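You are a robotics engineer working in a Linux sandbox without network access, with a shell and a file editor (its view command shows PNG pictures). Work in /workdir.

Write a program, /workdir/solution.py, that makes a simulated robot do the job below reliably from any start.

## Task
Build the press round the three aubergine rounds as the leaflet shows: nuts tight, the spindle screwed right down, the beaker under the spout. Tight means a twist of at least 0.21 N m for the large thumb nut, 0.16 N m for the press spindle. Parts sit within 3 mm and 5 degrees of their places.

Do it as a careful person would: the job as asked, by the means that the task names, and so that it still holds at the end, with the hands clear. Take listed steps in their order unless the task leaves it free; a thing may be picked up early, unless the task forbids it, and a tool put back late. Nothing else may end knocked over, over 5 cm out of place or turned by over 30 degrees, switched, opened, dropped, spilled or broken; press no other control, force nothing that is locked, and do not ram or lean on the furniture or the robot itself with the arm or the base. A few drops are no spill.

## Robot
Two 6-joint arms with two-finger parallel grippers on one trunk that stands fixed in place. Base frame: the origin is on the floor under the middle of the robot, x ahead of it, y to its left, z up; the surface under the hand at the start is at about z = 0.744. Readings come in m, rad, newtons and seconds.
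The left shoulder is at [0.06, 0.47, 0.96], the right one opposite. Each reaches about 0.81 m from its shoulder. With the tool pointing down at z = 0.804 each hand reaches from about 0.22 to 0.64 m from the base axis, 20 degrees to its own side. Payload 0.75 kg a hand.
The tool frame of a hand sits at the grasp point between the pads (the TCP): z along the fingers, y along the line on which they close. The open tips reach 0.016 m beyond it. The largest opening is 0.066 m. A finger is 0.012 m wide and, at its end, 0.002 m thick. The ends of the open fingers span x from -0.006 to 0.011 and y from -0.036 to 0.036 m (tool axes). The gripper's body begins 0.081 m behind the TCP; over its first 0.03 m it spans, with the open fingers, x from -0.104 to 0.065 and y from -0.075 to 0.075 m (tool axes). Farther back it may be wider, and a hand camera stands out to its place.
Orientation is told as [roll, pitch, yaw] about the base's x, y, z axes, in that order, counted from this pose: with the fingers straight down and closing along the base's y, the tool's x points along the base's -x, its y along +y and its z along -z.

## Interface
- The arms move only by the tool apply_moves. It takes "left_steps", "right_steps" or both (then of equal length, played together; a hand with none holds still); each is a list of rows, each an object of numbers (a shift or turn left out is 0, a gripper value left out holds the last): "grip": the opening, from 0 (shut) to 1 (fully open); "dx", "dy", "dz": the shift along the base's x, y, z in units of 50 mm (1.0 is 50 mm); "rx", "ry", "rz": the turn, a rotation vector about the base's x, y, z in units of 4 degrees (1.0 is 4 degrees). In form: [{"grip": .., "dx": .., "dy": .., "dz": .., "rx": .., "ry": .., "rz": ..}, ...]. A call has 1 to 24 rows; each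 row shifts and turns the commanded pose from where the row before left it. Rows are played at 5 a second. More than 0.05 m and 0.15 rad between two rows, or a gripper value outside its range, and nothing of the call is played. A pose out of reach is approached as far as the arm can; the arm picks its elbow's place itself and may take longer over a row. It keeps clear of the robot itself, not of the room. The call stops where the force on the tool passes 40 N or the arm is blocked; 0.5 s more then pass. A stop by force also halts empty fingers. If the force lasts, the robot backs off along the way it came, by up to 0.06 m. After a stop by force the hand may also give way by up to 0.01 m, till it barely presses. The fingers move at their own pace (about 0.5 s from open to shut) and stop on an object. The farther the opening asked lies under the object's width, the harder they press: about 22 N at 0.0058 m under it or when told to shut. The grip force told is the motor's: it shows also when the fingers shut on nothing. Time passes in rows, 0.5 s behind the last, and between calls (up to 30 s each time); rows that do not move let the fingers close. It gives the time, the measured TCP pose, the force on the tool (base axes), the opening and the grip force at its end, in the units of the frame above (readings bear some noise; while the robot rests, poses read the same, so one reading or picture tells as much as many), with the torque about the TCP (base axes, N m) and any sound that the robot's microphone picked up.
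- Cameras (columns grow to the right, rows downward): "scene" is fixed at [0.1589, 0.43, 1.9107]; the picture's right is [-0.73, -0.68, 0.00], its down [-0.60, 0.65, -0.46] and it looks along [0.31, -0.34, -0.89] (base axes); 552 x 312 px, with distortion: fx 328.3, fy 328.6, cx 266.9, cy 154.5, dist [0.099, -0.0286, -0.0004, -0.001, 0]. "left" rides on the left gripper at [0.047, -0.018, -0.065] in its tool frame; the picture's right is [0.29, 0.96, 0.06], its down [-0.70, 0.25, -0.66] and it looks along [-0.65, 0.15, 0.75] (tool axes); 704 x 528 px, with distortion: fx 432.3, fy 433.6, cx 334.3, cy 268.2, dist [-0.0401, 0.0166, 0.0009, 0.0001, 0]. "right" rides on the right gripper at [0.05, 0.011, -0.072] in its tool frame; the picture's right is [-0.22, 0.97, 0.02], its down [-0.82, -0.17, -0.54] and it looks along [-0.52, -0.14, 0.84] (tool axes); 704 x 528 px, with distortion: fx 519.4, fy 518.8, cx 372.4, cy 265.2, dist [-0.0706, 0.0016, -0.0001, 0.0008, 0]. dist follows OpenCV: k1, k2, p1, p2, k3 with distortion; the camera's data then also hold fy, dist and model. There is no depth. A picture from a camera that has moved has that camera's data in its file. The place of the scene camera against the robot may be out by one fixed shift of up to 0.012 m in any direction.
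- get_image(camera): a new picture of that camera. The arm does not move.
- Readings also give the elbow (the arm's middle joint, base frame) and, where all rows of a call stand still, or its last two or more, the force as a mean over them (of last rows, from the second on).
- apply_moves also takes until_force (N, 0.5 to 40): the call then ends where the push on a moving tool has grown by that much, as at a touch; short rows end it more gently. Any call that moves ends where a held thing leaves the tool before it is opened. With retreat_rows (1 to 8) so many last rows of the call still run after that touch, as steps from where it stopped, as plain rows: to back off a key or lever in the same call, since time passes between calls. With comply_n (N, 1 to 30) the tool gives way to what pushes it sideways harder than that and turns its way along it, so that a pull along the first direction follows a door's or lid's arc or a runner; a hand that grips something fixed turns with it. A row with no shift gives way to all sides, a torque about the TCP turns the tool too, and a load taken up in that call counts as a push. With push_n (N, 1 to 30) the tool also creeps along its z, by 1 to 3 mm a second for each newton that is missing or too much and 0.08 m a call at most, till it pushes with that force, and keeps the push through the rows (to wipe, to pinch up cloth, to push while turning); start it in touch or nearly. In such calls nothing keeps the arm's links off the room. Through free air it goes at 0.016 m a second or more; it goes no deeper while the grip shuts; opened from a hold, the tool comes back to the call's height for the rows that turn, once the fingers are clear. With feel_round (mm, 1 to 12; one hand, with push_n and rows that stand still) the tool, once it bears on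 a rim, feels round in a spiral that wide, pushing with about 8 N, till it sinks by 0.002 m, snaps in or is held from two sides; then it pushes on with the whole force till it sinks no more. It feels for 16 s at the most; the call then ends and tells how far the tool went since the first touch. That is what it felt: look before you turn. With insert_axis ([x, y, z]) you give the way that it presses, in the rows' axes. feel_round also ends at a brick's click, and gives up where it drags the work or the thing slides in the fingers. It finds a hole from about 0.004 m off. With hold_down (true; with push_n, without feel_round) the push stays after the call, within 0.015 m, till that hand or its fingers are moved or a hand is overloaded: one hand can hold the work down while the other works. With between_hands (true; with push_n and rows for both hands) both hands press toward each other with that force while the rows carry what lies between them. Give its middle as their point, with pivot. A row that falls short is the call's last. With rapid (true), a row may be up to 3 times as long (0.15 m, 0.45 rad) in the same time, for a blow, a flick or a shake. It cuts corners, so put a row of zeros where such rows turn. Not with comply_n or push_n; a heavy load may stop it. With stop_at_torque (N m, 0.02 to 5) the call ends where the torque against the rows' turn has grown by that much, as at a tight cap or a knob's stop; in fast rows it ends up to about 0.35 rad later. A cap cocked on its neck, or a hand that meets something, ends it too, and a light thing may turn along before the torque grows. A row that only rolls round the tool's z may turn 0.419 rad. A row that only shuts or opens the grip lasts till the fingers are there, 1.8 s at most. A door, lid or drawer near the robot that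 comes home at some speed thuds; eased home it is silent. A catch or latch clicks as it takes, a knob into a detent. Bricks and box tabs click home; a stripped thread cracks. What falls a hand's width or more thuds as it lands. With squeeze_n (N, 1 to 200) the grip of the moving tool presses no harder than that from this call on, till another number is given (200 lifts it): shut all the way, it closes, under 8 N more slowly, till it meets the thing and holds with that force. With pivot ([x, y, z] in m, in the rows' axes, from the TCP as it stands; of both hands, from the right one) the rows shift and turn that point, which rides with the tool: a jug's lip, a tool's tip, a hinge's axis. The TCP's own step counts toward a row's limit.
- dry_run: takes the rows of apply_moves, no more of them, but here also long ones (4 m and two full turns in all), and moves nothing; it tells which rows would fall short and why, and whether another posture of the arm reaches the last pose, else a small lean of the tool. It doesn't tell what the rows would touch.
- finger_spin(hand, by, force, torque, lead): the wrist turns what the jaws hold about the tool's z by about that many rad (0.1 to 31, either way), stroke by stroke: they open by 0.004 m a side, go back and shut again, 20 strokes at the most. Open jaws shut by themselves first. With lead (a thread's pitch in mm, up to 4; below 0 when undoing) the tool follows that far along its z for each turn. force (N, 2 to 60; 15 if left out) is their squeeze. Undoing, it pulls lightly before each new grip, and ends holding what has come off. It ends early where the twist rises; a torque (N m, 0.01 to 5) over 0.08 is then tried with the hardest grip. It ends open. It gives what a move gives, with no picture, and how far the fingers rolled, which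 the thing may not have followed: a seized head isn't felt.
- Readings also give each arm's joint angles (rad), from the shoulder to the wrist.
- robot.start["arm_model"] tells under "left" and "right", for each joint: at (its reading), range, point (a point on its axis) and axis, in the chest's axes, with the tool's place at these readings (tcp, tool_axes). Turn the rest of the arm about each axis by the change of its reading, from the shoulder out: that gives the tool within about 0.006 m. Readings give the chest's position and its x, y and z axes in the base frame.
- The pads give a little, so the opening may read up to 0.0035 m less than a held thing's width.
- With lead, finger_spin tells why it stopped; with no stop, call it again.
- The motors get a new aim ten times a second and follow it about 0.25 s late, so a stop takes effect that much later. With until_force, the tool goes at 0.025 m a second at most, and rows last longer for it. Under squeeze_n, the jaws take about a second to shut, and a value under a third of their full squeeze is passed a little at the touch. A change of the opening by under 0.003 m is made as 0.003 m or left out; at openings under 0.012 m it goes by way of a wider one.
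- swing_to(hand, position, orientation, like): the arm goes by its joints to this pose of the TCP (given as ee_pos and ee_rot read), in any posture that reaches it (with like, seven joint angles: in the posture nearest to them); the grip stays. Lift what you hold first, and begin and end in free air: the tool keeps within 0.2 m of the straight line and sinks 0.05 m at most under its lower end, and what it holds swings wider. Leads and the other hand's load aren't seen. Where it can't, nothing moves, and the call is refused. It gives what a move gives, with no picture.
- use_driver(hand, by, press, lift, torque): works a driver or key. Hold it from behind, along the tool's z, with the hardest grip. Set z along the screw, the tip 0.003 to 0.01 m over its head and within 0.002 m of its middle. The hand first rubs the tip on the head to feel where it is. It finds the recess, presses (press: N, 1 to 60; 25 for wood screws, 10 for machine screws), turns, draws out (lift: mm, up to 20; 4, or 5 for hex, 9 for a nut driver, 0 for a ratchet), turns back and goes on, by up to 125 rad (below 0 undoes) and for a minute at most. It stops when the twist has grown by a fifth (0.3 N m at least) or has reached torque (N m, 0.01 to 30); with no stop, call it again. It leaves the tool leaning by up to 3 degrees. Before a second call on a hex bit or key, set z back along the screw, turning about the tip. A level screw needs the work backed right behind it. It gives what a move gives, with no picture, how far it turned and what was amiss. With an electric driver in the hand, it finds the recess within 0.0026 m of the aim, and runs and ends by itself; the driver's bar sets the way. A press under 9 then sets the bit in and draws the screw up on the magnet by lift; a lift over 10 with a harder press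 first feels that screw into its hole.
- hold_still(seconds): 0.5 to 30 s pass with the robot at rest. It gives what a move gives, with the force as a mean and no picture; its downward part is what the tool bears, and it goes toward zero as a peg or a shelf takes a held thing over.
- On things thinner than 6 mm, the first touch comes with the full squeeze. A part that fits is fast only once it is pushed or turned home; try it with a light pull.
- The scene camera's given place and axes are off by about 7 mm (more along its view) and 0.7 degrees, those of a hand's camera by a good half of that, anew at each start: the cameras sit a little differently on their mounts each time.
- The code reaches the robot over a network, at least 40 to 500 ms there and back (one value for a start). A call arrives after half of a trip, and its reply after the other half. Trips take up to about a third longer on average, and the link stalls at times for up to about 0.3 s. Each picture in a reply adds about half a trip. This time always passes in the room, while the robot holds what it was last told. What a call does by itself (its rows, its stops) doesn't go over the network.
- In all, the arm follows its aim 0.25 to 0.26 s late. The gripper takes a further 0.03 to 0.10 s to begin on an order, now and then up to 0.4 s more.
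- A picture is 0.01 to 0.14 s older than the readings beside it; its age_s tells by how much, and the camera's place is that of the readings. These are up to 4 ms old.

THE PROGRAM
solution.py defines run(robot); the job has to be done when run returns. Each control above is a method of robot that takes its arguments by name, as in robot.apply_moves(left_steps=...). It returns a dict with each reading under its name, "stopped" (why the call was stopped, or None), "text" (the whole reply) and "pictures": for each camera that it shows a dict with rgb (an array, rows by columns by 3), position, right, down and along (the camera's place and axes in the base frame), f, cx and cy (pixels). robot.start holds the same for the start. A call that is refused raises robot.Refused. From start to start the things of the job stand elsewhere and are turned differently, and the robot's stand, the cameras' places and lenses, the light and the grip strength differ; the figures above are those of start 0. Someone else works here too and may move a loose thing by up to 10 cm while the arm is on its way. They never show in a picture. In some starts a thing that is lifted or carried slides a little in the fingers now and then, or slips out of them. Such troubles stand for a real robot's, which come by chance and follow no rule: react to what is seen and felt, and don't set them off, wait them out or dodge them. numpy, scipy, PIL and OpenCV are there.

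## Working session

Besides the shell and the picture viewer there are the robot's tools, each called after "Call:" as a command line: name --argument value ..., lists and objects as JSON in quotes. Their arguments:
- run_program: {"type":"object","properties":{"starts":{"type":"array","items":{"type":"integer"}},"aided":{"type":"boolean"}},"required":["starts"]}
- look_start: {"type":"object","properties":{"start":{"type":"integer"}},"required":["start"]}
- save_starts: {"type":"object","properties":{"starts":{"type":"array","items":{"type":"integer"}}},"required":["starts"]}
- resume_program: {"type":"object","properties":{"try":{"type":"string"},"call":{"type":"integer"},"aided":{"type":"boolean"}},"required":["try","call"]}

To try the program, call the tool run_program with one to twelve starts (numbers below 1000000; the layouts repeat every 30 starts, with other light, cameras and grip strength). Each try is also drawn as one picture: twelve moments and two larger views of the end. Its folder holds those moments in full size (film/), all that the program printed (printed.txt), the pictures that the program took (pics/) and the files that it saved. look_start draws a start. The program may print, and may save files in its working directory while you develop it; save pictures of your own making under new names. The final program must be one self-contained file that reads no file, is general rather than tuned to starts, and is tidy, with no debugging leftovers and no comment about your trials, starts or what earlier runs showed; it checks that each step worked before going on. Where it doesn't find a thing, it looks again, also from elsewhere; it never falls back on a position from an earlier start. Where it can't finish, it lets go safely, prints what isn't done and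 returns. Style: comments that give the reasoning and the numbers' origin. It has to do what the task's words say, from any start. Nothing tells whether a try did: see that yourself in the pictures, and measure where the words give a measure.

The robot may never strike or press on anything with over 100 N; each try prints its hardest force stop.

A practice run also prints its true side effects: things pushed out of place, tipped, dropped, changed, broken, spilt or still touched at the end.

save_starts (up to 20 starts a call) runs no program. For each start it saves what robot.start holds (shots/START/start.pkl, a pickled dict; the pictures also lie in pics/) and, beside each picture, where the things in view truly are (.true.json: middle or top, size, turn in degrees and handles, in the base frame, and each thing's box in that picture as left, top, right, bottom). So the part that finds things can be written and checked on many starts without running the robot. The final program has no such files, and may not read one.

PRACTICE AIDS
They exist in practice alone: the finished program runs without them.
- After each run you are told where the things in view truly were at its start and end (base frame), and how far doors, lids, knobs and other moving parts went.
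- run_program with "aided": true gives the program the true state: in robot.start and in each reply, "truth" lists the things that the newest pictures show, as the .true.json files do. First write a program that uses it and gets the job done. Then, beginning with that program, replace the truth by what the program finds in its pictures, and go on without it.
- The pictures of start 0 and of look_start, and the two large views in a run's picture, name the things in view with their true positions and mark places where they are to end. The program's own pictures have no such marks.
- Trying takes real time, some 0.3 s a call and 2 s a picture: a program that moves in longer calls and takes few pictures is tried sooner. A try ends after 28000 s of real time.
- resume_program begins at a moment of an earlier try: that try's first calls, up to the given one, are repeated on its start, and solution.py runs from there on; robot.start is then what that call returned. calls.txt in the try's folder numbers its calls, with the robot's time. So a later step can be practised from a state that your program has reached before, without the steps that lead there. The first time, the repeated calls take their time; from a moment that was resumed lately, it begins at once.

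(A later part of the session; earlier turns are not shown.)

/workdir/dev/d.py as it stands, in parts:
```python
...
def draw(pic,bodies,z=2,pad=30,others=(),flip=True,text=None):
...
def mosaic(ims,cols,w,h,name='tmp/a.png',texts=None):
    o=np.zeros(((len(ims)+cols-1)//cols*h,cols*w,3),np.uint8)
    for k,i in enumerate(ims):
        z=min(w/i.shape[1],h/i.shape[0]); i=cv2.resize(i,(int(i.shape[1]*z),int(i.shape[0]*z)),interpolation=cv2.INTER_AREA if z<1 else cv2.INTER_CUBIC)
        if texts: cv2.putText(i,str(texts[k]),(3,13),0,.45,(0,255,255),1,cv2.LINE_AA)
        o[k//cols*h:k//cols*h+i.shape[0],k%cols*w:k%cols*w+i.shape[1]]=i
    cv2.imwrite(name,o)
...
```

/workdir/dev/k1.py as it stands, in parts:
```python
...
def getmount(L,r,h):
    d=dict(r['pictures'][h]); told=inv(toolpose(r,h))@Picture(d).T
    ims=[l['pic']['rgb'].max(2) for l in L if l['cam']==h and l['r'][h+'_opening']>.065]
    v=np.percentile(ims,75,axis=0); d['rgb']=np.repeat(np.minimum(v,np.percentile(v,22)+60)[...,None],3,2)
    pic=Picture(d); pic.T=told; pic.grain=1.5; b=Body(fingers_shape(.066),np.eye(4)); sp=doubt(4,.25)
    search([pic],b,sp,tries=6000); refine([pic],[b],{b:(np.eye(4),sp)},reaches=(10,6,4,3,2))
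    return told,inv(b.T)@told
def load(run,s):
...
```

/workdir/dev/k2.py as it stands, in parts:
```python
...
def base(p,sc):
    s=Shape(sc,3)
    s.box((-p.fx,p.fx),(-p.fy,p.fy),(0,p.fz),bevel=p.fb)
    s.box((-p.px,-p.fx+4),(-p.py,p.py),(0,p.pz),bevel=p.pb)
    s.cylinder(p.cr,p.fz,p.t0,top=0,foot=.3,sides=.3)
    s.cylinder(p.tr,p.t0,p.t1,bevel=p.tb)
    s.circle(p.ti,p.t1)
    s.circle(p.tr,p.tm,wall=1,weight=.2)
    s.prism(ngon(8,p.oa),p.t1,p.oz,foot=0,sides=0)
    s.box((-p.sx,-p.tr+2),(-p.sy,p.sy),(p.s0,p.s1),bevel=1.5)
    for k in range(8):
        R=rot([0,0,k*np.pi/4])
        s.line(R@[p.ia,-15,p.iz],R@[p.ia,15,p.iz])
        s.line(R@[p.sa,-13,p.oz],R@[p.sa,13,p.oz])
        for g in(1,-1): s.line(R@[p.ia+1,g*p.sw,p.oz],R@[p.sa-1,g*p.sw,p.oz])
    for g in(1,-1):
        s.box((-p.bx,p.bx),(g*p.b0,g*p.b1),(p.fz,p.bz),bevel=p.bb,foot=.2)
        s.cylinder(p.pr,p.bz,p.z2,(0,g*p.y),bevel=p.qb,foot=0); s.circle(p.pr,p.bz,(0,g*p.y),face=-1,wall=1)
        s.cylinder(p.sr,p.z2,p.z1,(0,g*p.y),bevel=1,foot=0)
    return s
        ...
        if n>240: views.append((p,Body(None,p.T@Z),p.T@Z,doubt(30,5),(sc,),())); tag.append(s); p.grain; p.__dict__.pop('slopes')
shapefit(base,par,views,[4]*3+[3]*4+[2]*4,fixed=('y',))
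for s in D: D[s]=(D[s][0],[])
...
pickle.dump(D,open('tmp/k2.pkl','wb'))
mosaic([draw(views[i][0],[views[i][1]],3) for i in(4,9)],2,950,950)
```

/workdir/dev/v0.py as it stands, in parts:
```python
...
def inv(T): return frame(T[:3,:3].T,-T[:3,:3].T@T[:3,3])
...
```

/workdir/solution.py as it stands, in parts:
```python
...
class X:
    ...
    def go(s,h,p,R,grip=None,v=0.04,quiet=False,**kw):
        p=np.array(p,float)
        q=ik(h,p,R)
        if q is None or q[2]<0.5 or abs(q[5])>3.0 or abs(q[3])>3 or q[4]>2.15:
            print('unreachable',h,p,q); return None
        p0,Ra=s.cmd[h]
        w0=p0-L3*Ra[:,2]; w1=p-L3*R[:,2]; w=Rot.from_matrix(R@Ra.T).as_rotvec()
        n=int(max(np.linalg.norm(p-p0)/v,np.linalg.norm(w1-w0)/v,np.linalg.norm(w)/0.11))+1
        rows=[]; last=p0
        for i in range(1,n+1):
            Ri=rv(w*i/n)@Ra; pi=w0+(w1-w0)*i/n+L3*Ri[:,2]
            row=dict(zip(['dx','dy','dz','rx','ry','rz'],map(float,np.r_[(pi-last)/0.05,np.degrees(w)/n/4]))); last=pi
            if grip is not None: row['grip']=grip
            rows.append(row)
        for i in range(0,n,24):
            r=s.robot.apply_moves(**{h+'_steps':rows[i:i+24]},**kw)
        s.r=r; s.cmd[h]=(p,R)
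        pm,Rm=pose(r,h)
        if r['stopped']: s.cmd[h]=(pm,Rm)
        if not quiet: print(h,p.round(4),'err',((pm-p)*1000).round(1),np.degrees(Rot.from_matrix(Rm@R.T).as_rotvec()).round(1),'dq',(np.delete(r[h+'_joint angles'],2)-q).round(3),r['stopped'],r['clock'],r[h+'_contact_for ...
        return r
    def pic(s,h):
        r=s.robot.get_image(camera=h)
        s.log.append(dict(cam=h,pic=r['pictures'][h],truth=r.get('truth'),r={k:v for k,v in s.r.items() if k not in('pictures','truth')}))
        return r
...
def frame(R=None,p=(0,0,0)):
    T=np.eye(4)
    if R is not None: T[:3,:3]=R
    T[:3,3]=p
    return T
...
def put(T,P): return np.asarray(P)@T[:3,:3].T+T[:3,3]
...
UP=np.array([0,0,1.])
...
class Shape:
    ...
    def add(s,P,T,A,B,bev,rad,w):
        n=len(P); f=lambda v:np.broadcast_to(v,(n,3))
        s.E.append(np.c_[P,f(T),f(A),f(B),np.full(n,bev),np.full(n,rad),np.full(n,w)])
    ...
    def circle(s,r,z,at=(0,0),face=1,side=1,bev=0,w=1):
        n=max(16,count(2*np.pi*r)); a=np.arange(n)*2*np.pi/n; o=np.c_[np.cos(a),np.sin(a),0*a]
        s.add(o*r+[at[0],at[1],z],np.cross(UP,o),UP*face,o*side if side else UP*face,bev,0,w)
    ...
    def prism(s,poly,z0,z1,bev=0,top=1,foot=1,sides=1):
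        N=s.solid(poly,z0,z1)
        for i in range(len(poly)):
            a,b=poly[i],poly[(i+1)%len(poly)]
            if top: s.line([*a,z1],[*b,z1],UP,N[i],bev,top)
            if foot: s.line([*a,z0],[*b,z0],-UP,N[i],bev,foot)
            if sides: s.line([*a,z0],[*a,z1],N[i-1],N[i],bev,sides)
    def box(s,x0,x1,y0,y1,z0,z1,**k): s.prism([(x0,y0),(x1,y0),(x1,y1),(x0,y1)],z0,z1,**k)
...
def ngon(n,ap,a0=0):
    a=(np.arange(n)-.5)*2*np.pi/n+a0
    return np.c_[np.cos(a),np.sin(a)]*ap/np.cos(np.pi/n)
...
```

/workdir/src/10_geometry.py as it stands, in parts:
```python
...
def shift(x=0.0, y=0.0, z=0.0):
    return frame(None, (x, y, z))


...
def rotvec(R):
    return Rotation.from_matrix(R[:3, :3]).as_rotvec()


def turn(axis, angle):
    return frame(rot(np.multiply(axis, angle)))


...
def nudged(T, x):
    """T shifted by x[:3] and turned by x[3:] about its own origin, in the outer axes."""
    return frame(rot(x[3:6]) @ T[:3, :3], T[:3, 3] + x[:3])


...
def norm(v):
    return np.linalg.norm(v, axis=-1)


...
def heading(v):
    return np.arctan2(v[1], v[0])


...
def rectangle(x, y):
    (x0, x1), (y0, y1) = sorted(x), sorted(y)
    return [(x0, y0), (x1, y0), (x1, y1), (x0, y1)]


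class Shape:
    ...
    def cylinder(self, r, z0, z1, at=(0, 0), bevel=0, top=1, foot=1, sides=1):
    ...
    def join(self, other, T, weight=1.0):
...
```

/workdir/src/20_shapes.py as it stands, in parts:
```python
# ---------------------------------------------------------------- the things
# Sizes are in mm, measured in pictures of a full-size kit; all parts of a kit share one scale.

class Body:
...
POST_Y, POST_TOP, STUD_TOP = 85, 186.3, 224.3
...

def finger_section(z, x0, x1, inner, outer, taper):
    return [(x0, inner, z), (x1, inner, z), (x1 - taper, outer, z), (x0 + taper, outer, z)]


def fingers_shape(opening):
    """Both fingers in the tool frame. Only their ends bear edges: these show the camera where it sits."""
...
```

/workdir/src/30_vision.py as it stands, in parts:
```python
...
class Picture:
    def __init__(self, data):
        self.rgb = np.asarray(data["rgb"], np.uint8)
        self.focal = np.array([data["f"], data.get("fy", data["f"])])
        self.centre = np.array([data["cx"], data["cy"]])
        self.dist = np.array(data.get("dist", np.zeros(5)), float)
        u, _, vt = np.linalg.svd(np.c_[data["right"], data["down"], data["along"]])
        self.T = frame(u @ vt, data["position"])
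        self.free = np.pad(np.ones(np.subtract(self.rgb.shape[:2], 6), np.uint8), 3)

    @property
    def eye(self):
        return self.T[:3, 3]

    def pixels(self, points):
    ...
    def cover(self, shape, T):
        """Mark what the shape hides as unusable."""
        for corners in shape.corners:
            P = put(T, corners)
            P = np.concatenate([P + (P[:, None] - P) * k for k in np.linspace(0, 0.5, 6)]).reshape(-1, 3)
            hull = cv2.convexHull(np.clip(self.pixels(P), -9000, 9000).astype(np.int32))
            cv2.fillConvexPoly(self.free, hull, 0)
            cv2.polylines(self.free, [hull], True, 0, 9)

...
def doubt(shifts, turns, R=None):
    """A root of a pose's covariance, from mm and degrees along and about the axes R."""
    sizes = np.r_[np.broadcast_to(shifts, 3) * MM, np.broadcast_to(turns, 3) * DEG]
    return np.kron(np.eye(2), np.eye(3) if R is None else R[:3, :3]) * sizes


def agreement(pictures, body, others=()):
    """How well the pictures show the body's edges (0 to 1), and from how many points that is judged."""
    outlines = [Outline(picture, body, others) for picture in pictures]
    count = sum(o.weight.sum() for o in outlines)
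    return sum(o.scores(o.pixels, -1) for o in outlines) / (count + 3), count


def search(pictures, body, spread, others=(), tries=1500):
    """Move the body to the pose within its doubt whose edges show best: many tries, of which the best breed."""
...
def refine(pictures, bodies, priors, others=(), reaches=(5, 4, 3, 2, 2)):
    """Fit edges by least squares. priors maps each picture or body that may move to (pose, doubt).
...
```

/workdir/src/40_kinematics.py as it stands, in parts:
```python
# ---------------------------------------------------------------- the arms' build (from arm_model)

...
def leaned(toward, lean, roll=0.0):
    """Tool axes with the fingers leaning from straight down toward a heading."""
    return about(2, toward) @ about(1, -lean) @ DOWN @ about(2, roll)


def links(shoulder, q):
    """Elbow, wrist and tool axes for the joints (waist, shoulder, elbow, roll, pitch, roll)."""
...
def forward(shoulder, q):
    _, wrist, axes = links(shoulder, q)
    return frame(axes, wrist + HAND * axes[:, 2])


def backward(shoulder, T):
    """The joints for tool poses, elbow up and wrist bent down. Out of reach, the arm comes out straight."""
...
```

View /workdir/tmp/a.png

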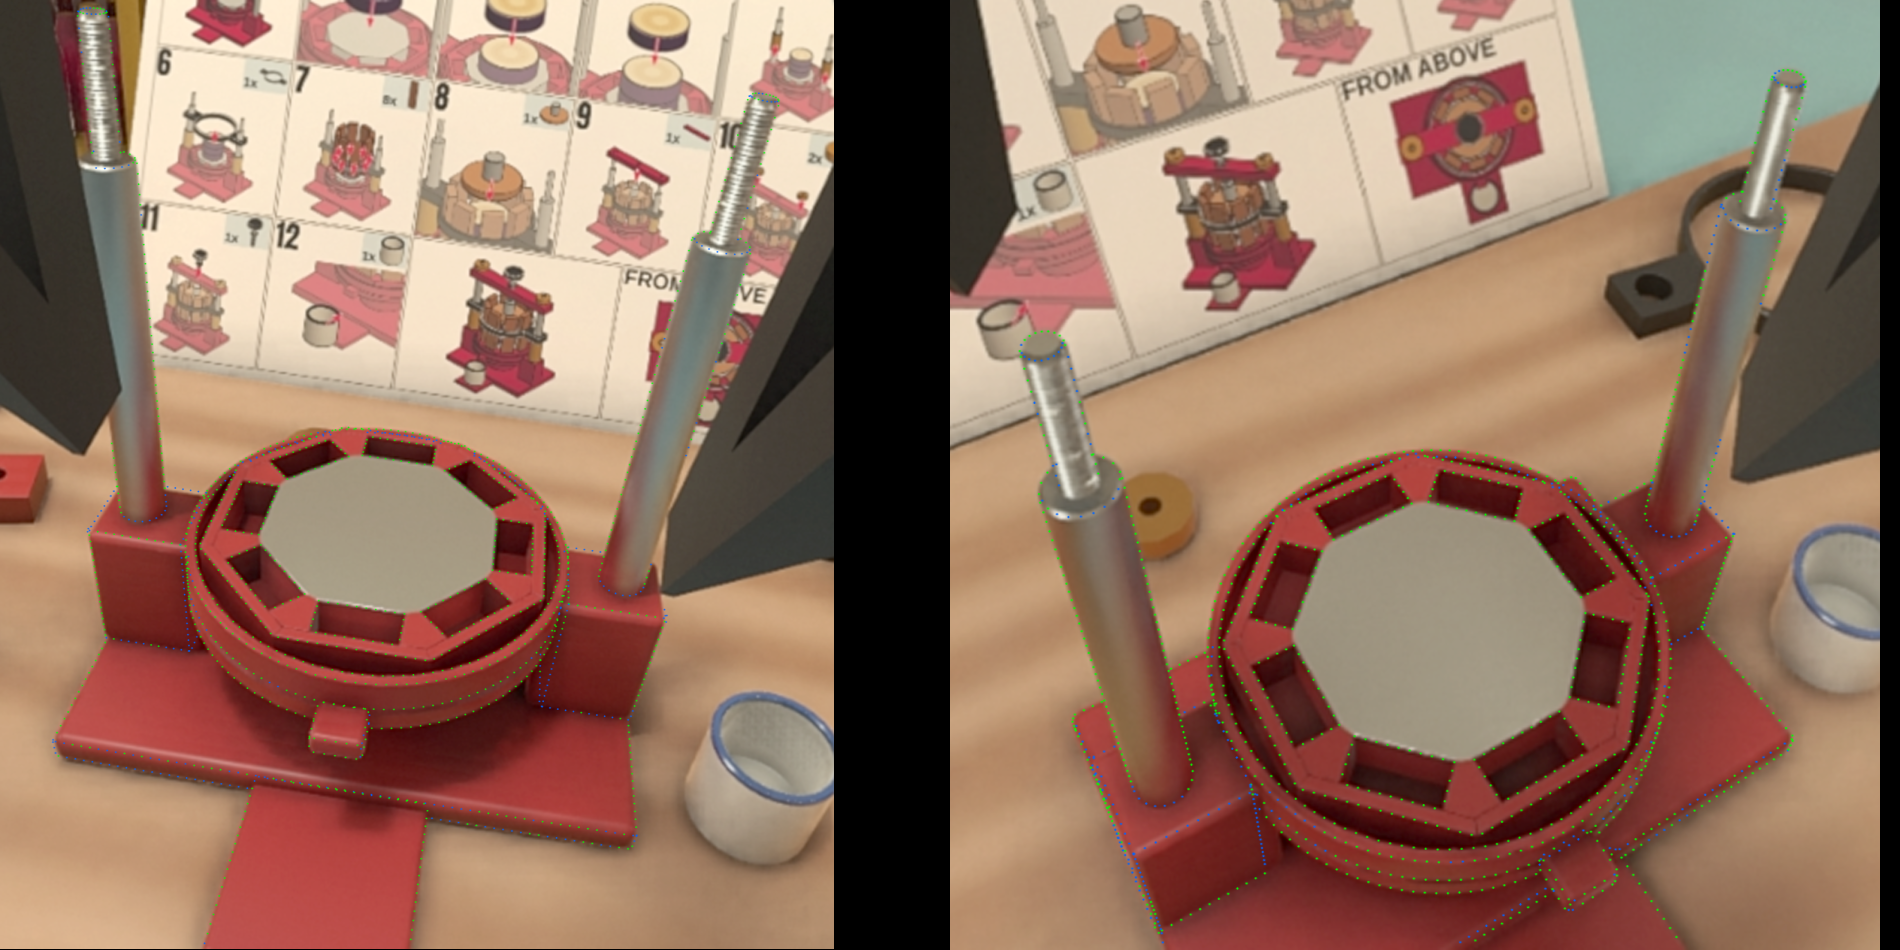

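```bash
cd /workdir; python - <<'E'
import json,glob,numpy as np,collections
S=collections.defaultdict(list)
for s in range(30):
    th=json.load(open(f'shots/{s}/pics/000_scene.true.json'))['things']; sc=[t for t in th if t['name']=='press stave'][0]['size'][2]/.1
    for f in glob.glob(f'shots/{s}/pics/*.true.json'):
        for t in json.load(open(f))['things']:
            if t['name']=='press hoop' and t['tilt']==0: sc=t['size'][0]/.2
    for f in glob.glob(f'shots/{s}/pics/*.true.json'):
        for t in json.load(open(f))['things']:
            if 'size' in t: S[t['name']].append(np.r_[np.array(t['size'])/sc*1000,(t['foot_top_z'][1]-t['foot_top_z'][0])/sc*1000,t['tilt']])
for k,v in S.items(): print(k,len(v),np.mean(v,0).round(1),np.median(v,0).round(1))
E
cat > dev/k3.py <<'E'
exec(open('dev/d.py').read())
SH=dict(left=np.array([.06,.47,.96]),right=np.array([.06,-.47,.96]))
D=pickle.load(open('tmp/k2.pkl','rb'))
def grav(q):
    def U(q):
        e,w,A=links(np.zeros(3),q)
        return 9.81*(0.8*e[2]*.7+.75*(e[2]+w[2])/2+.85*(w[2]+.09*A[2,2]))
    return np.array([-(U(q+d*1e-5)-U(q))/1e-5 for d in np.eye(6)])
def fit(s,use,show=True):
    B,V=D[s]; G=[grav(v[1]) for v in V]
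    sig=np.r_[[.03]*3,1e-5,1e-5,.1,np.tile(np.r_[[.03]*6,[.001]*3,[.006]*3,np.array([1e-6,.01,.01,.03,.03,1e-6])*use[0]+1e-7,np.r_[[.005]*3,[.02]*3]*use[1]+1e-7,np.r_[[.03]*3]*use[2]+1e-7],2),.003]
    def res(x,raw=False):
        x=x*sig; out=[]; b=nudged(B,x[:6])
        for (h,q,m,Z,H),g in zip(V,G):
            y=x[6:-1].reshape(2,-1)[int(h=='right')]
            T=shift(*SH[h])@nudged(np.eye(4),y[18:24])@forward(np.zeros(3),q+y[:6]+y[12:18]*g)@nudged(np.eye(4),np.r_[y[6:9],y[9:12]+y[24:27]])
            Z=Z.copy(); Z[:3,3]*=1+x[-1]
            e=gap(b@inv(Z)@inv(m),T)
            out.append(e*1000 if raw else e/np.r_[[.001]*3,[.003]*3])
        return np.array(out) if raw else np.r_[np.ravel(out),x/sig]
    r=least_squares(res,np.zeros(len(sig)),loss='soft_l1',max_nfev=12); e=res(r.x,True); x=r.x*sig*1000
    print(s,use,'rms',np.sqrt((e**2).mean(0)).round(1),'cost',round(r.cost))
    if show:
        print(' base',x[:6].round(1),x[-1].round(1)); print(x[6:-1].reshape(2,-1).round(1))
    return e
for s in D:
    for use in((0,0,0),(1,0,0),(1,1,1)): e=fit(s,use,use[0] and not use[1])
print(np.c_[e.round(1),[v[1].round(2) for v in D[s][1]]])
E
python dev/k3.py
```

```text
aubergine round 270 [58.  58.  18.  17.9  0. ] [58.  58.  18.1 17.9  0. ]
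post sleeve 180 [25.9 25.9 50.  48.6  7.5] [25.9 25.9 50.  49.9  0. ]
press hoop 90 [200.  118.   14.   14.8   0.3] [200.  117.9  14.   13.9   0. ]
press stave 720 [25.9 12.  99.9 99.9  0. ] [ 25.9  11.9 100.  100.    0. ]
pressing plate 90 [73.9 73.9 40.  40.   0. ] [73.8 73.8 40.  40.   0. ]
press crossbar 90 [205.9  32.   16.   18.7   2.6] [206.1  32.   16.   16.    0. ]
2 (0, 0, 0) rms [ 2.5  1.7  2.1  4.3 10.2  2.7] cost 92
2 (1, 0, 0) rms [ 2.5  1.6  1.7  4.1 10.   2.6] cost 82
 base [-7.8 19.6  3.6  0.   0.   4.9] 0.5
[[-32.9   0.4  -6.   78.6 -21.2  -6.2  -0.1  -0.4   0.2   1.1  -0.5  -0.2   0.    0.3  -0.8   3.2   4.7   0.   -0.   -0.   -0.    0.    0.   -0.    0.   -0.   -0. ]
 [-18.    3.3  -2.2  29.   33.   33.   -0.1   0.1   0.1   5.3   0.5   1.3   0.    1.4  -4.7 -11.5   5.    0.    0.    0.    0.   -0.   -0.   -0.    0.    0.    0. ]]
2 (1, 1, 1) rms [ 2.7  2.   1.7  5.  10.9  5.2] cost 113
3 (0, 0, 0) rms [1.2 0.7 1.2 3.6 3.5 4.4] cost 55
3 (1, 0, 0) rms [1.2 0.6 1.2 3.4 3.6 3.9] cost 51
 base [ 8.  19.5  1.3 -0.  -0.   8.4] 0.4
[[ 23.6  -1.7  -1.  -34.2  36.4  38.4   0.2  -0.4   0.1  -1.6  -1.    1.5   0.    0.3  -0.6   2.4  -3.4   0.    0.   -0.    0.   -0.    0.    0.   -0.   -0.    0. ]
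 [  0.9   8.2  -1.9  10.8 -11.3  93.7  -0.1   0.1   0.   -1.2  -0.5   3.6   0.   -0.8   0.1  -3.1   0.3   0.   -0.    0.   -0.   -0.    0.   -0.   -0.   -0.    0. ]]
3 (1, 1, 1) rms [1.4 0.8 1.2 5.5 2.7 4.3] cost 57
9 (0, 0, 0) rms [0.3 0.6 0.6 1.5 1.9 1.8] cost 16
9 (1, 0, 0) rms [0.4 0.5 0.6 1.4 2.  2.2] cost 18
 base [-17.1  -3.1   2.1   0.   -0.  -55.1] 0.7
[[ -2.1   1.7  -7.    8.   32.2  14.9  -0.1  -0.3   0.1  -0.4  -1.7   0.6  -0.   -0.1   0.    2.6   8.4   0.    0.   -0.   -0.   -0.    0.   -0.   -0.   -0.    0. ]
 [ 16.    2.3   3.1 -26.8  -0.6  31.6  -0.1   0.   -0.    1.3   2.6   1.2  -0.   -1.1   1.6   6.1  -1.   -0.   -0.    0.    0.   -0.    0.    0.    0.    0.    0. ]]
9 (1, 1, 1) rms [0.3 0.3 0.3 1.3 1.3 1.6] cost 10
[[-0.4   0.   -0.2  -0.7  -0.4   0.9  -0.87  0.22  1.14 -0.01  1.78 -0.52]
 [-0.2   0.1  -0.    0.3  -0.4   0.5  -0.71  0.34  1.41 -0.02  1.12  0.01]
 [-0.1   0.1  -0.2   0.7  -1.8   0.2  -0.99  0.63  0.96  0.22  1.41 -1.  ]
 [ 0.3  -0.6   0.4   0.9   2.3   1.3  -1.17  0.6   1.5   0.82  0.94 -1.63]
 [ 0.3  -0.1   0.2   0.7   0.6  -2.6  -0.97  0.31  1.77  0.45  0.69 -0.9 ]
 [ 0.    0.2  -0.4  -0.4  -1.3   0.1  -0.7   0.34  1.42 -0.02  1.11  0.02]
 [ 0.1  -0.1   0.4   0.8   0.6   0.5  -0.42  0.37  1.33 -0.28  1.23  0.87]
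 [ 0.   -0.2  -0.1  -1.2  -0.1  -0.9  -0.7   0.56  0.76 -0.02  1.65  0.01]
 [ 0.1   0.1   0.1   0.3   2.3   0.7  -0.7   0.57  0.75 -0.02  1.53  1.23]
 [-0.4  -0.5   0.4   0.4   0.8  -0.5  -0.71  0.64  0.73  0.02  1.02  2.78]
 [-0.2   0.8  -0.2  -2.6  -1.   -0.7  -0.81  0.72  0.66  0.43  1.    2.51]
 [ 0.2   0.   -0.1   0.8  -0.2   0.2  -0.72  0.68  0.73  0.02  1.02  2.77]
 [ 0.1   0.2  -0.    0.1   0.5  -0.6  -0.7   0.56  0.75 -0.02  1.66  0.01]
 [-0.4  -0.    0.5  -2.1  -0.4   1.4   0.95  0.43  0.83  0.01  1.88  0.6 ]
 [-0.2   0.4  -0.3  -0.   -1.4  -2.    0.77  0.49  1.18  0.02  1.21 -0.01]
 [ 0.1  -0.3   0.    0.6   1.3  -0.6   1.22  0.74  1.2  -0.76  1.06  1.54]
 [ 0.9  -0.2   0.7  -3.4   0.2   4.7   1.02  0.44  1.57 -0.43  0.77  0.89]
 [-0.1   0.4  -0.7  -0.   -2.   -2.6   0.77  0.49  1.19  0.02  1.21 -0.01]
 [-0.1  -0.2  -0.2  -1.4   2.6   0.5   0.53  0.49  1.17  0.25  1.25 -0.74]]
```

```bash
cd /workdir; python - <<'E'
s=open('dev/k3.py').read()
s=s[:s.index('for s in D:')].replace("max_nfev=12","max_nfev=40,method='trf',x_scale='jac'")
s+='''
for s in D:
    e=fit(s,(0,0,0),False); k=norm(e[:,3:])<12; print('out',np.flatnonzero(~k),e[~k].round(1))
    D[s]=(D[s][0],[v for v,g in zip(D[s][1],k) if g])
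    for use in((0,0,0),(1,0,0),(0,0,1),(0,1,0),(1,1,1)): e=fit(s,use,use in((1,1,1),))
'''
open('dev/k3.py','w').write(s)
E
time python dev/k3.py
```

```text
2 (0, 0, 0) rms [ 2.4  1.6  1.5  4.4 10.1  1.7] cost 78
out [ 0 12] [[  3.4   6.9   6.2 -13.9  27.4  -0.2]
 [ 10.5   1.9   0.1  -6.3  37.8   2.8]]
2 (0, 0, 0) rms [0.6 0.6 0.8 3.1 1.8 1.6] cost 27
2 (1, 0, 0) rms [0.6 0.5 0.8 2.7 1.4 1.6] cost 24
2 (0, 0, 1) rms [0.6 0.6 0.7 3.2 1.8 1.5] cost 25
2 (0, 1, 0) rms [0.3 0.5 0.5 1.6 1.4 1.4] cost 17
2 (1, 1, 1) rms [0.3 0.4 0.5 1.4 1.2 1.3] cost 15
 base [-9.7 17.9  5.9 -0.   0.   0.8] -0.6
[[-24.8 -12.   -5.5  79.4 -22.4  -1.9  -0.4  -0.3  -0.1   0.   -0.1  -0.1  -0.    0.1   1.3   0.   -4.2   0.   -0.6  -2.1   1.6   5.2   6.9  -9.4   1.1  -2.1  -1.9]
 [-15.1   2.5  -1.5  38.5  37.3  18.   -0.3   0.2   0.1   0.2   0.1   0.6  -0.    1.7  -0.9  10.   -1.3  -0.    0.9   1.6  -1.8   7.  -21.9  -6.3   4.7   2.5  18. ]]
3 (0, 0, 0) rms [1.2 0.6 1.2 2.7 3.3 2.4] cost 38
out [18] [[ 4.4  0.1 -4.7  9.  -9.7  9.5]]
3 (0, 0, 0) rms [0.7 0.6 0.6 2.  2.3 1.2] cost 23
3 (1, 0, 0) rms [0.6 0.5 0.5 1.8 1.9 1.1] cost 19
3 (0, 0, 1) rms [0.7 0.6 0.6 2.  2.3 1.2] cost 22
3 (0, 1, 0) rms [0.6 0.4 0.4 1.5 2.1 1. ] cost 17
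3 (1, 1, 1) rms [0.6 0.4 0.4 1.4 1.9 1. ] cost 15
 base [ 6.  18.2  1.2  0.  -0.   6.2] 0.1
[[ 11.3 -13.5   3.3 -30.6  36.1  17.1   0.   -0.2  -0.3  -0.1  -0.1   0.6   0.    0.4  -0.7   1.3  -5.4   0.    0.6   0.6  -0.9   2.5   8.3   4.8  -1.6  -2.2  17.1]
 [  3.   -1.8  -6.5  11.7  -9.1  48.4  -0.1  -0.3  -0.    0.1  -0.1   1.    0.   -1.1   2.7   6.2  -6.1  -0.   -0.7  -1.    0.8  -6.1   8.1   1.3   1.3  -3.1  48.5]]
9 (0, 0, 0) rms [0.3 0.6 0.6 1.5 1.9 1.8] cost 16
out [] []
9 (0, 0, 0) rms [0.3 0.6 0.6 1.5 1.9 1.8] cost 16
9 (1, 0, 0) rms [0.3 0.5 0.4 1.3 1.3 1.7] cost 14
9 (0, 0, 1) rms [0.3 0.6 0.6 1.5 1.9 1.8] cost 15
9 (0, 1, 0) rms [0.3 0.3 0.3 1.3 1.3 1.7] cost 12
9 (1, 1, 1) rms [0.3 0.3 0.3 1.2 1.3 1.5] cost 10
 base [-16.6  -2.1   2.5   0.   -0.  -57.3] 1.2
[[ -0.8  -9.1  -7.6  12.3  36.1   9.5  -0.5  -0.2   0.2  -0.   -0.1   0.4  -0.   -0.    1.4   8.2  -2.6  -0.    0.3  -0.8  -0.7  -0.6   7.6  -0.4  -0.9  -3.5   9.5]
 [ 11.1  -4.   -0.5 -25.8  -5.4  17.2  -0.1   0.2   0.3   0.2   0.3   0.6  -0.   -0.3   3.5  -0.6  -6.7   0.    0.1   0.9   0.7   2.4  -0.5   4.7   5.6   7.5  17.2]]
real	0m46.844s
user	1m17.324s
sys	0m0.040s
```

```bash
cd /workdir
python - <<'E'
s=open('dev/k2.py').read()
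s=s.replace("fixed=('y',)","fixed=('y','fb','pb','bb','oz','qb')").replace('b0=67','b0=70').replace('bz=64','bz=62').replace('fz=10','fz=8').replace("s.box((-p.fx,p.fx),(-p.fy,p.fy),(0,p.fz)","s.box((-p.fx,p.fx),(-p.fy,p.fy),(p.f0,p.fz)").replace("(0,p.pz)","(p.f0,p.pz)").replace('fx=62,','fx=62,f0=0,').replace('pz=4','pz=3').replace('bb=2','bb=1.5')
s=s.replace("mosaic([draw(views[i][0],[views[i][1]],3) for i in(4,9)],2,950,950)","")
open('dev/k2.py','w').write(s)
E
python dev/k2.py; grep -h "press base\|thumb nut\|spindle\|beaker" -r runs/*/printed.txt | head -5; python - <<'E'
import pickle,glob
seen=set()
for f in glob.glob('/workdir/runs/*/log.pkl'):
    for l in pickle.load(open(f,'rb')):
        t=l.get('truth') or []
        if isinstance(t,dict): t=t.get('things',[])
        for x in t:
            k=(f,x['name'])
            if x['name'] in('press base','large thumb nut','press spindle','drip beaker') and k not in seen: seen.add(k); print(f,x)
E
```

```text
fx=61.80, f0=-1.25, fy=99.83, fz=6.57, px=119.09, py=29.65, pz=1.56, cr=26.97(~0.3), t0=45.46, t1=66.15, tr=65.92, tb=1.11, ti=62.59, tm=55.12, oa=56.76, iz=70.04, sx=77.94, sy=7.88, s0=46.45, s1=53.85, ia=39.48, sa=52.59, sw=13.54, bx=15.69, b0=68.77, b1=99.42, bz=59.79, pr=7.87, z2=186.07, z1=224.16, sr=3.74
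```

```bash
cd /workdir; python - <<'E'
s=open('src/20_shapes.py').read()
a=s.index('POST_Y,'); b=s.index('def finger_section')
s=s[:a]+'''POST_Y, POST_TOP, STUD_TOP = 85, 188, 226.1
BLOCK_TOP, SLOT_BOTTOM, FLOOR = 62, 57, 72


def base_shape(scale):
    """The origin is under the middle of the foot, the spout points along -x."""
    shape = Shape(scale, 3)
    shape.box((-61.8, 61.8), (-99.8, 99.8), (0.6, 8.5), bevel=2)
    shape.box((-119.1, -61), (-29.7, 29.7), (0.6, 3.5), bevel=1)
    shape.cylinder(27, 8.5, 47.5, top=0, foot=0, sides=0)
    shape.cylinder(65.9, 47.5, 68.1, bevel=1).circle(62.6, 68.1)
    shape.prism(ngon(8, 56.8), 68.1, FLOOR, foot=0, sides=0)
    shape.box((-78, -64), (-7.9, 7.9), (48.4, 55.9), bevel=1.5)
    for k in range(8):
        slot = put(turn(UP, k * np.pi / 4), [(*p, FLOOR) for p in rectangle((39.45, 52.6), (-13.55, 13.55))])
        for i in range(4):
            shape.line(slot[i - 1], slot[i])
    for side in (1, -1):
        shape.box((-15.7, 15.7), (side * 69, side * 99.4), (8.5, BLOCK_TOP), bevel=1.5, foot=0.2, top=0.5)
        shape.cylinder(7.9, BLOCK_TOP, POST_TOP, (0, side * POST_Y), bevel=1, foot=0)
        shape.cylinder(3.75, POST_TOP, STUD_TOP, (0, side * POST_Y), bevel=1, foot=0)
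    return shape


'''+s[b:]
open('src/20_shapes.py','w').write(s)
E
cat > src/50_arms.py <<'E'
# ---------------------------------------------------------------- driving the arms

# Friction leaves each joint so far (rad) behind its aim, whichever way it last went; measured in small steps.
SLACK = np.array([2, 19, 7.5, 4, 6, 3]) / 1000
# How far an arm may be from its drawing: joint zeros, the shoulder's seat, the camera's seat (m, rad).
FAULT_SIZES = np.r_[20, 8, 6, 40, 40, 50, [1.5] * 3, [8] * 3, [0.6] * 3, [4] * 3] / 1000


class Arm:
    def __init__(self, rig, side):
        start = rig.robot.start
        self.rig, self.side = rig, side
        self.sign = 1 if side == "left" else -1
        self.shoulder = np.add(start["chest position"], start["arm_model"][side]["point"][1])
        self.faults = np.zeros(18)
        self.read(start)
        self.aim = self.q.copy()
        self.way = np.zeros(6)
        self.lag = np.c_[np.zeros(6), SLACK]
        self.lag_doubt = np.array([np.diag([0.02, 0.2 * slack]) ** 2 for slack in SLACK])
        self.told_mount = inv(self.told) @ Picture(start["pictures"][side]).T
        self.mount = self.told_mount

    def read(self, reply):
        turned = Rotation.from_euler("xyz", reply[self.side + "_ee_rot"]).as_matrix()
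        self.told = frame(turned @ DOWN, reply[self.side + "_ee_pos"])
        self.q = backward(self.shoulder, self.told)
        self.opening = reply[self.side + "_opening"]

    def true_pose(self, q, faults=None):
        faults = self.faults if faults is None else faults
        return nudged(shift(*self.shoulder), faults[6:12]) @ forward(0, q + faults[:6])

    def joints(self, T):
        return backward(0, inv(nudged(shift(*self.shoulder), self.faults[6:12])) @ T) - self.faults[:6]

    def camera(self, faults=None):
        """The camera in the tool frame."""
        return nudged(np.eye(4), (self.faults if faults is None else faults)[12:]) @ self.mount

    @property
    def T(self):
        return self.true_pose(self.q)

    def look(self):
        picture = Picture(self.rig.robot.get_image(camera=self.side)["pictures"][self.side])
        self.q = backward(self.shoulder, picture.T @ inv(self.told_mount))
        picture.arm, picture.q, picture.opening = self, self.q, self.opening
        return self.place_camera(picture)

    def place_camera(self, picture):
        tool = self.true_pose(picture.q)
        picture.T = tool @ self.camera()
        picture.cover(fingers_shape(picture.opening), tool)
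        return picture

    def find_mount(self, pictures):
        """The open fingers, dark in every picture, show where the camera truly sits."""
        light = np.percentile([picture.rgb.max(2) for picture in pictures], 75, axis=0)
        shadow = np.minimum(light, np.percentile(light, 22) + 60)
        picture = Picture({**self.rig.robot.start["pictures"][self.side], "rgb": np.dstack([shadow] * 3)})
        picture.T, picture.grain = self.told_mount, 1.5
        fingers, spread = Body(fingers_shape(WIDEST), np.eye(4)), doubt(4.5, 0.25)
        search([picture], fingers, spread, tries=12000)
        refine([picture], [fingers], {fingers: (np.eye(4), spread)}, reaches=(10, 6, 4, 3, 2))
        self.mount = inv(fingers.T) @ self.told_mount

    def aims(self, path):
        """What to ask of the joints so that they follow the path in spite of their friction."""
        out, turned_at = [], self.q.copy()
        for q in path:
            moves = abs(q - turned_at) > 0.0004
            self.way = np.where(moves, np.sign(q - turned_at), self.way)
            turned_at = np.where(moves, q, turned_at)
            out.append(q + self.lag[:, 0] + self.way * self.lag[:, 1])
        return out

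    def learn_lag(self, travel):
        """A Kalman filter for each joint's steady lag and slack, after a move through free air."""
        self.lag_doubt += np.diag([0.0004 + 0.008 * min(travel, 1), 0.003 * min(travel, 1)]) ** 2
        for j in range(6):
            seen = np.array([1, self.way[j]])
            gain = self.lag_doubt[j] @ seen / (seen @ self.lag_doubt[j] @ seen + 0.0007 ** 2)
            self.lag[j] += gain * (self.aim[j] - self.q[j] - seen @ self.lag[j])
            self.lag_doubt[j] -= np.outer(gain, seen @ self.lag_doubt[j])

    def rows(self, aims):
        rows = []
        for aim in aims:
            whole = gap(forward(0, aim), forward(0, self.aim))
            count = int(max(norm(whole[:3]) / 0.042, norm(whole[3:]) / 0.125, abs(aim - self.aim).max() / 0.2)) + 1
            poses = [forward(0, q) for q in np.linspace(self.aim, aim, count + 1)]
            for a, b in zip(poses, poses[1:]):
                step = gap(b, a) / np.repeat([0.05, 4 * DEG], 3)
                rows.append(dict(zip(("dx", "dy", "dz", "rx", "ry", "rz"), map(float, step))))
            self.aim = aim
        return rows

    def line(self, T, step, start=None):
        """Joints along the straight way to T, so far apart."""
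        start = self.T if start is None else start
        whole = gap(T, start)
        count = int(max(norm(whole[:3]), 0.2 * norm(whole[3:])) / step) + 1
        return [self.joints(nudged(start, whole * k / count)) for k in range(1, count + 1)]

    def follow(self, path, **how):
        return self.rig.play({self: path}, **how)

    def go(self, T, step=0.012, **how):
        path = self.line(T, step)
        return self.follow(path + path[-1:], **how)

    def swing(self, q, **how):
        count = int(abs((q - self.q) / [0.07, 0.07, 0.1, 0.12, 0.12, 0.12]).max()) + 2
        ease = np.r_[np.arange(1, count), count - 0.4, count - 0.1, count] / count
        return self.follow([self.q + (q - self.q) * k for k in ease], **how)

    def grip(self, width, **how):
        return self.rig.call("apply_moves", **{self.side + "_steps": [{"grip": width / WIDEST}]}, **how)


class Rig:
    def __init__(self, robot):
        self.robot = robot
        self.arms = self.left, self.right = Arm(self, "left"), Arm(self, "right")

    def call(self, control, **arguments):
        reply = getattr(self.robot, control)(**arguments)
        for arm in self.arms:
            arm.read(reply)
        return reply

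    def play(self, paths, width=None, touching=False, **options):
        """Lead arms along joint paths together. Tells whether they got through without a stop."""
        before = {arm: arm.q for arm in paths}
        rows = {arm.side + "_steps": arm.rows(arm.aims(path)) for arm, path in paths.items()}
        length = max(map(len, rows.values()))
        for steps in rows.values():
            steps += [{"dx": 0.0}] * (length - len(steps))
            if width is not None:
                steps[0]["grip"] = width / WIDEST
        for first in range(0, length, 24):
            reply = self.call("apply_moves", **{k: steps[first:first + 24] for k, steps in rows.items()}, **options)
            if reply["stopped"]:
                for arm in paths:
                    arm.aim = arm.q.copy()
                    arm.lag_doubt[:, 0, 0] += 0.02 ** 2
                return False
        if not touching:
            for arm in paths:
                arm.learn_lag(abs(arm.q - before[arm]).max())
        return True

    def scene(self):
        return Picture(self.robot.get_image(camera="scene")["pictures"]["scene"])


class Calibration:
    """Both arms' faults, the press's pose and the kit's scale, from pictures of the press."""

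    def __init__(self, arms, press, scale):
        self.arms, self.press, self.scale = arms, press, scale
        self.covariance = np.diag(np.r_[0.03, 0.03, 0.03, 0.003, 0.003, 0.2, 0.05, FAULT_SIZES, FAULT_SIZES] ** 2)

    def loosen(self, spread):
        """The press may have moved by so much."""
        self.covariance[:6, :6] += spread @ spread.T

    def update(self, sightings):
        """sightings: a picture, the press's pose in its camera's frame, and that pose's information."""
        weights = []
        for picture, seen, information in sightings:
            # Beside the picture's own noise, an arm's pose is good to 0.4 mm and 0.1 degrees at the camera.
            lever = np.eye(6)
            lever[:3, 3:] = np.cross(np.eye(3), self.press.T[:3, 3] - picture.eye).T
            noise = lever @ doubt(0.4, 0.1)
            covariance = noise @ noise.T + 6 * np.linalg.inv(information + np.eye(6))
            weights.append(np.linalg.inv(np.linalg.cholesky(covariance)))
        root = np.linalg.cholesky(self.covariance)

        def misfits(x):
            x = root @ x
            out = []
            for (picture, seen, _), weight in zip(sightings, weights):
                arm = picture.arm
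                faults = arm.faults + x[7:].reshape(2, -1)[self.arms.index(arm)]
                camera = arm.true_pose(picture.q, faults) @ arm.camera(faults)
                there = camera @ frame(seen[:3, :3], seen[:3, 3] * (1 + x[6]))
                out.append(weight @ gap(there, nudged(self.press.T, x[:6])))
            return np.array(out)

        x = np.zeros(len(root))
        for tolerance in (100, 20, 6, 6, 6):
            now = misfits(x)
            trust = 1 / (1 + (norm(now)[:, None] / tolerance) ** 2)
            J = np.array([((misfits(x + 1e-4 * d) - now) * trust).ravel() for d in np.eye(len(x))]).T / 1e-4
            left = np.linalg.inv(J.T @ J + np.eye(len(x)))
            x -= left @ (J.T @ (now * trust).ravel() + x)
        misfit, x = norm(misfits(x)), root @ x
        self.covariance = root @ left @ root.T
        self.press.T = nudged(self.press.T, x[:6])
        self.scale *= 1 + x[6]
        for arm, change in zip(self.arms, x[7:].reshape(2, -1)):
            arm.faults = arm.faults + change
        return misfit
E
python - <<'E'
s=open('/workdir/src/30_vision.py').read()
s=s.replace('''        self.free = np.pad(np.ones(np.subtract(self.rgb.shape[:2], 6), np.uint8), 3)
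''','''        self.cover(Shape(), self.T)
''').replace('''        """Mark what the shape hides as unusable."""
''','''        """Mark the picture's rim, and what the shape hides, as unusable."""
        self.free = np.pad(np.ones(np.subtract(self.rgb.shape[:2], 6), np.uint8), 3)
''')
open('/workdir/src/30_vision.py','w').write(s)
E
cat > build.sh <<'E'
#!/bin/bash
# ./build.sh [extra dev files...]
cd /workdir; python - "$@" <<'P'
import sys,glob
open('solution.py','w').write('\n\n\n'.join(open(f).read().strip('\n') for f in sorted(glob.glob('src/*.py'))+sys.argv[1:])+'\n')
compile(open('solution.py').read(),'solution.py','exec')
P
wc -l solution.py
E
chmod +x build.sh
cat > dev/e5.py <<'E'
import pickle
LOG=open('log.txt','w')
def log(*a): print(*a,file=LOG,flush=True)
np.set_printoptions(precision=3,suppress=True,linewidth=200)
def findbase(pic):
    xs=np.arange(0.35,0.75,0.003); ys=np.arange(-0.25,0.3,0.003); G=np.stack(np.meshgrid(xs,ys,[0.815],indexing='ij'),-1)[:,:,0]
    r=cv2.remap(pic.rgb,pic.pixels(G).astype(np.float32),None,cv2.INTER_LINEAR).astype(np.float32)
    red=((r[...,0]+5)/(r[...,1]+5)>1.9).astype(np.float32)
    d=np.hypot(*np.mgrid[-22:23,-22:23])*0.003
    k=((d>0.045)&(d<0.062))*1.; k/=k.sum(); k2=(d<0.032)*1.; k-=k2/k2.sum()
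    sc=cv2.filter2D(red,-1,k); i,j=np.unravel_index(sc.argmax(),sc.shape)
    return xs[i],ys[j]
def sight(p,press,sp):
    b=Body(press.shape,press.T.copy())
    search([p],b,sp,tries=6000); search([p],b,doubt(4,(1,1,2)))
    H=refine([p],[b],{b:(press.T,doubt(30,5))}); log('agree',agreement([p],b))
    return p,inv(p.T)@b.T,H
def prepare(robot):
    rig=Rig(robot)
    for a in rig.arms:
        a.go(frame(DOWN,[*a.T[:2,3],1.1]),0.03); a.swing(a.joints(frame(DOWN,[0.25,0.6*a.sign,1.1])))
    bx,by=findbase(rig.scene()); press=Body(base_shape(.96),frame(rot([0,0,.07]),[bx,by,.752])); P=[]
    for a in rig.arms:
        g=a.sign; az=heading(press.T[:3,3]-a.shoulder); mine=[]
        for w,d,z,t,r in((az,.17,.97,15,0),(0,.17,.97,15,0),(az*.5,.2,.92,30,0),(-1.2*g,.2,1.0,20,0),(az,.13,1.08,25,70*g),(az,.16,1.08,25,-50*g),(az,.22,1.08,0,0)):
            T=frame(leaned(w,t*DEG,r*DEG),[bx-d*np.cos(w),by-d*np.sin(w),z])
            while a.joints(T)[2]<.65: T[:3,3]-=.005*np.array([np.cos(az),np.sin(az),0])
            a.swing(a.joints(T)); mine.append(a.look()); log('err',gap(a.T,T)*1000,a.lag.T.ravel()*1000)
        a.swing(a.joints(frame(DOWN,[0.25,0.45*a.sign,1.1])))
        a.find_mount(mine); P+=[a.place_camera(p) for p in mine]
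    cal=Calibration(rig.arms,press,.96)
    log(cal.update([sight(p,press,doubt(14,(1.5,1.5,4))) for p in P])); press.shape=base_shape(cal.scale)
    print('press',press.T[:3,3],rotvec(press.T)/DEG,cal.scale)
    for a in rig.arms: log(a.faults*1000)
    return rig,press,cal
def run(robot):
    rig,press,cal=prepare(robot); s=cal.scale*MM
    for a in rig.arms:
        g=a.sign; p=put(press.T,[0,g*85*s,82*s])
        for w,t in((20,50),(30,50),(30,60),(38,65)):
            T=frame(leaned(-w*g*DEG,t*DEG),p)@shift(-.003,0,.004)
            if a.joints(T)[2]>.6: break
        a.swing(a.joints(shift(z=.08)@T@shift(z=-.1))); r=robot.get_image(camera=a.side); log([t for t in r.get('truth',[]) if t['name'] in('press base','drip beaker','large thumb nut','press spindle')])
        a.go(T@shift(z=-.05)); pic=a.look(); S=sight(pic,press,doubt(4,1)); log('seen off',gap(pic.T@S[1],press.T)*1000)
        a.go(T,.005); log('err',gap(a.T,T)*1000)
        for i in range(3): a.go(T); log('err',gap(a.T,T)*1000)
        a.look()
    for a in rig.arms: a.grip(0); log(a.opening)
    T0={a:a.T for a in rig.arms}
    for k in range(1,13):
        for a in rig.arms: a.q=a.joints(shift(x=-.02*(k-1))@T0[a])
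        rows={a.side+'_steps':a.rows(a.aims(a.line(shift(x=-.02*k)@T0[a],.004,shift(x=-.02*(k-1))@T0[a]))) for a in rig.arms}
        n=max(map(len,rows.values()))
        r=rig.call('apply_moves',**{k_:v+[{'dx':0.}]*(n-len(v)) for k_,v in rows.items()})
        log(k,r['stopped'],*[(gap(a.T,T0[a])[:3].round(3)*1000,r[a.side+'_contact_force'],a.opening) for a in rig.arms],[l for l in r['text'].split('\n') if 'sound' in l or 'heard' in l])
        if r['stopped'] or min(a.opening for a in rig.arms)<.005: break
    rig.play({a:[a.q] for a in rig.arms},touching=True)
    for a in rig.arms: a.grip(WIDEST)
    for a in rig.arms: a.go(a.T@shift(z=-.08)); a.look()
    rig.scene()
E
./build.sh dev/e5.py
```

```text
791 solution.py
```

Call:
run_program --starts '[0,2]' --aided true

```text
start 0: the program ran to its end; ended at 118 s after 67 calls; force stops 0; side effects: ap base was pushed out of place; the hand isn't clear of ap stave; picture: runs/011_start0/film.png
truly, at the start (base frame, m): aubergine round middle [0.483, -0.12, 0.764], turned -15.0 degrees; aubergine round middle [0.494, -0.216, 0.764], turned -85.0 degrees; aubergine round middle [0.502, -0.3, 0.764], turned -85.0 degrees; post sleeve middle [0.552, -0.322, 0.779], turned 158.0 degrees; post sleeve middle [0.656, -0.395, 0.768], turned 140.0 degrees; press hoop middle [0.688, -0.216, 0.762], turned -90.0 degrees; press stave middle [0.455, 0.201, 0.803], turned 95.0 degrees; press stave middle [0.45, 0.257, 0.803], turned 95.0 degrees; press stave middle [0.42, 0.312, 0.803], turned 110.0 degrees; press stave middle [0.44, 0.37, 0.803], turned -85.0 degrees; press stave middle [0.496, 0.212, 0.803], turned 90.0 degrees; press stave middle [0.54, 0.253, 0.803], turned 114.0 degrees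; press stave middle [0.508, 0.319, 0.803], turned 92.0 degrees; press stave middle [0.525, 0.376, 0.803], turned 103.0 degrees; pressing plate middle [0.571, -0.185, 0.774], turned 66.0 degrees; press crossbar middle [0.614, 0.328, 0.763], turned -85.0 degrees
truly, at the end (base frame, m): aubergine round middle [0.482, -0.12, 0.764], turned -15.0 degrees; aubergine round middle [0.502, -0.3, 0.764], turned -85.0 degrees; post sleeve middle [0.551, -0.322, 0.779], turned 158.0 degrees; post sleeve middle [0.656, -0.395, 0.768], turned 140.0 degrees; press hoop middle [0.688, -0.216, 0.762], turned -90.0 degrees; press stave middle [0.454, 0.201, 0.803], turned 95.0 degrees; press stave middle [0.449, 0.257, 0.803], turned 95.0 degrees; press stave middle [0.42, 0.312, 0.803], turned 110.0 degrees; press stave middle [0.439, 0.37, 0.803], turned -85.0 degrees; press stave middle [0.496, 0.212, 0.803], turned 90.0 degrees; press stave middle [0.539, 0.253, 0.803], turned 114.0 degrees; press stave middle [0.508, 0.319, 0.803], turned 92.0 degrees; press stave middle [0.525, 0.376, 0.803], turned 103.0 degrees; pressing plate middle [0.571, -0.185, 0.774], turned 66.0 degrees; press crossbar middle [0.614, 0.328, 0.763], turned -85.0 degrees; drip beaker middle [0.598, -0.116, 0.773], turned -124.0 degrees
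press [0.557 0.044 0.758] [-0.035  0.009  5.336] 0.9404431003826362

start 2: the program ran to its end; ended at 133 s after 67 calls; force stops 0; side effects: none; picture: runs/011_start2/film.png
truly, at the start (base frame, m): aubergine round middle [0.47, -0.13, 0.751], turned -98.0 degrees; aubergine round middle [0.494, -0.204, 0.751], turned -85.0 degrees; aubergine round middle [0.501, -0.293, 0.751], turned -85.0 degrees; post sleeve middle [0.661, -0.341, 0.767], turned -102.0 degrees; post sleeve middle [0.56, -0.355, 0.767], turned -15.0 degrees; press hoop middle [0.701, -0.196, 0.749], turned 88.0 degrees; press stave middle [0.457, 0.239, 0.792], turned -86.0 degrees; press stave middle [0.452, 0.299, 0.792], turned 95.0 degrees; press stave middle [0.473, 0.348, 0.792], turned 82.0 degrees; press stave middle [0.443, 0.419, 0.792], turned -85.0 degrees; press stave middle [0.525, 0.245, 0.792], turned 95.0 degrees; press stave middle [0.493, 0.311, 0.792], turned -100.0 degrees; press stave middle [0.515, 0.364, 0.792], turned 95.0 degrees; press stave middle [0.511, 0.424, 0.792], turned 95.0 degrees; pressing plate middle [0.584, -0.204, 0.762], turned -66.0 degrees; press crossbar middle [0.586, 0.335, 0.75], turned 108.0 degrees
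truly, at the end (base frame, m): aubergine round middle [0.47, -0.131, 0.751], turned -98.0 degrees; aubergine round middle [0.494, -0.204, 0.751], turned -85.0 degrees; aubergine round middle [0.501, -0.293, 0.751], turned -85.0 degrees; post sleeve middle [0.661, -0.341, 0.767], turned -102.0 degrees; post sleeve middle [0.559, -0.356, 0.767], turned -15.0 degrees; press hoop middle [0.701, -0.196, 0.749], turned 88.0 degrees; press stave middle [0.457, 0.239, 0.792], turned -86.0 degrees; press stave middle [0.452, 0.299, 0.792], turned 95.0 degrees; press stave middle [0.473, 0.348, 0.792], turned 82.0 degrees; press stave middle [0.443, 0.419, 0.792], turned -85.0 degrees; press stave middle [0.525, 0.245, 0.792], turned 95.0 degrees; press stave middle [0.493, 0.311, 0.792], turned -100.0 degrees; press stave middle [0.515, 0.364, 0.792], turned 95.0 degrees; press stave middle [0.511, 0.424, 0.792], turned 95.0 degrees; pressing plate middle [0.584, -0.204, 0.762], turned -66.0 degrees; press crossbar middle [0.586, 0.335, 0.75], turned 108.0 degrees
press [0.562 0.065 0.745] [0.049 0.056 3.912] 0.9991839972034038
```

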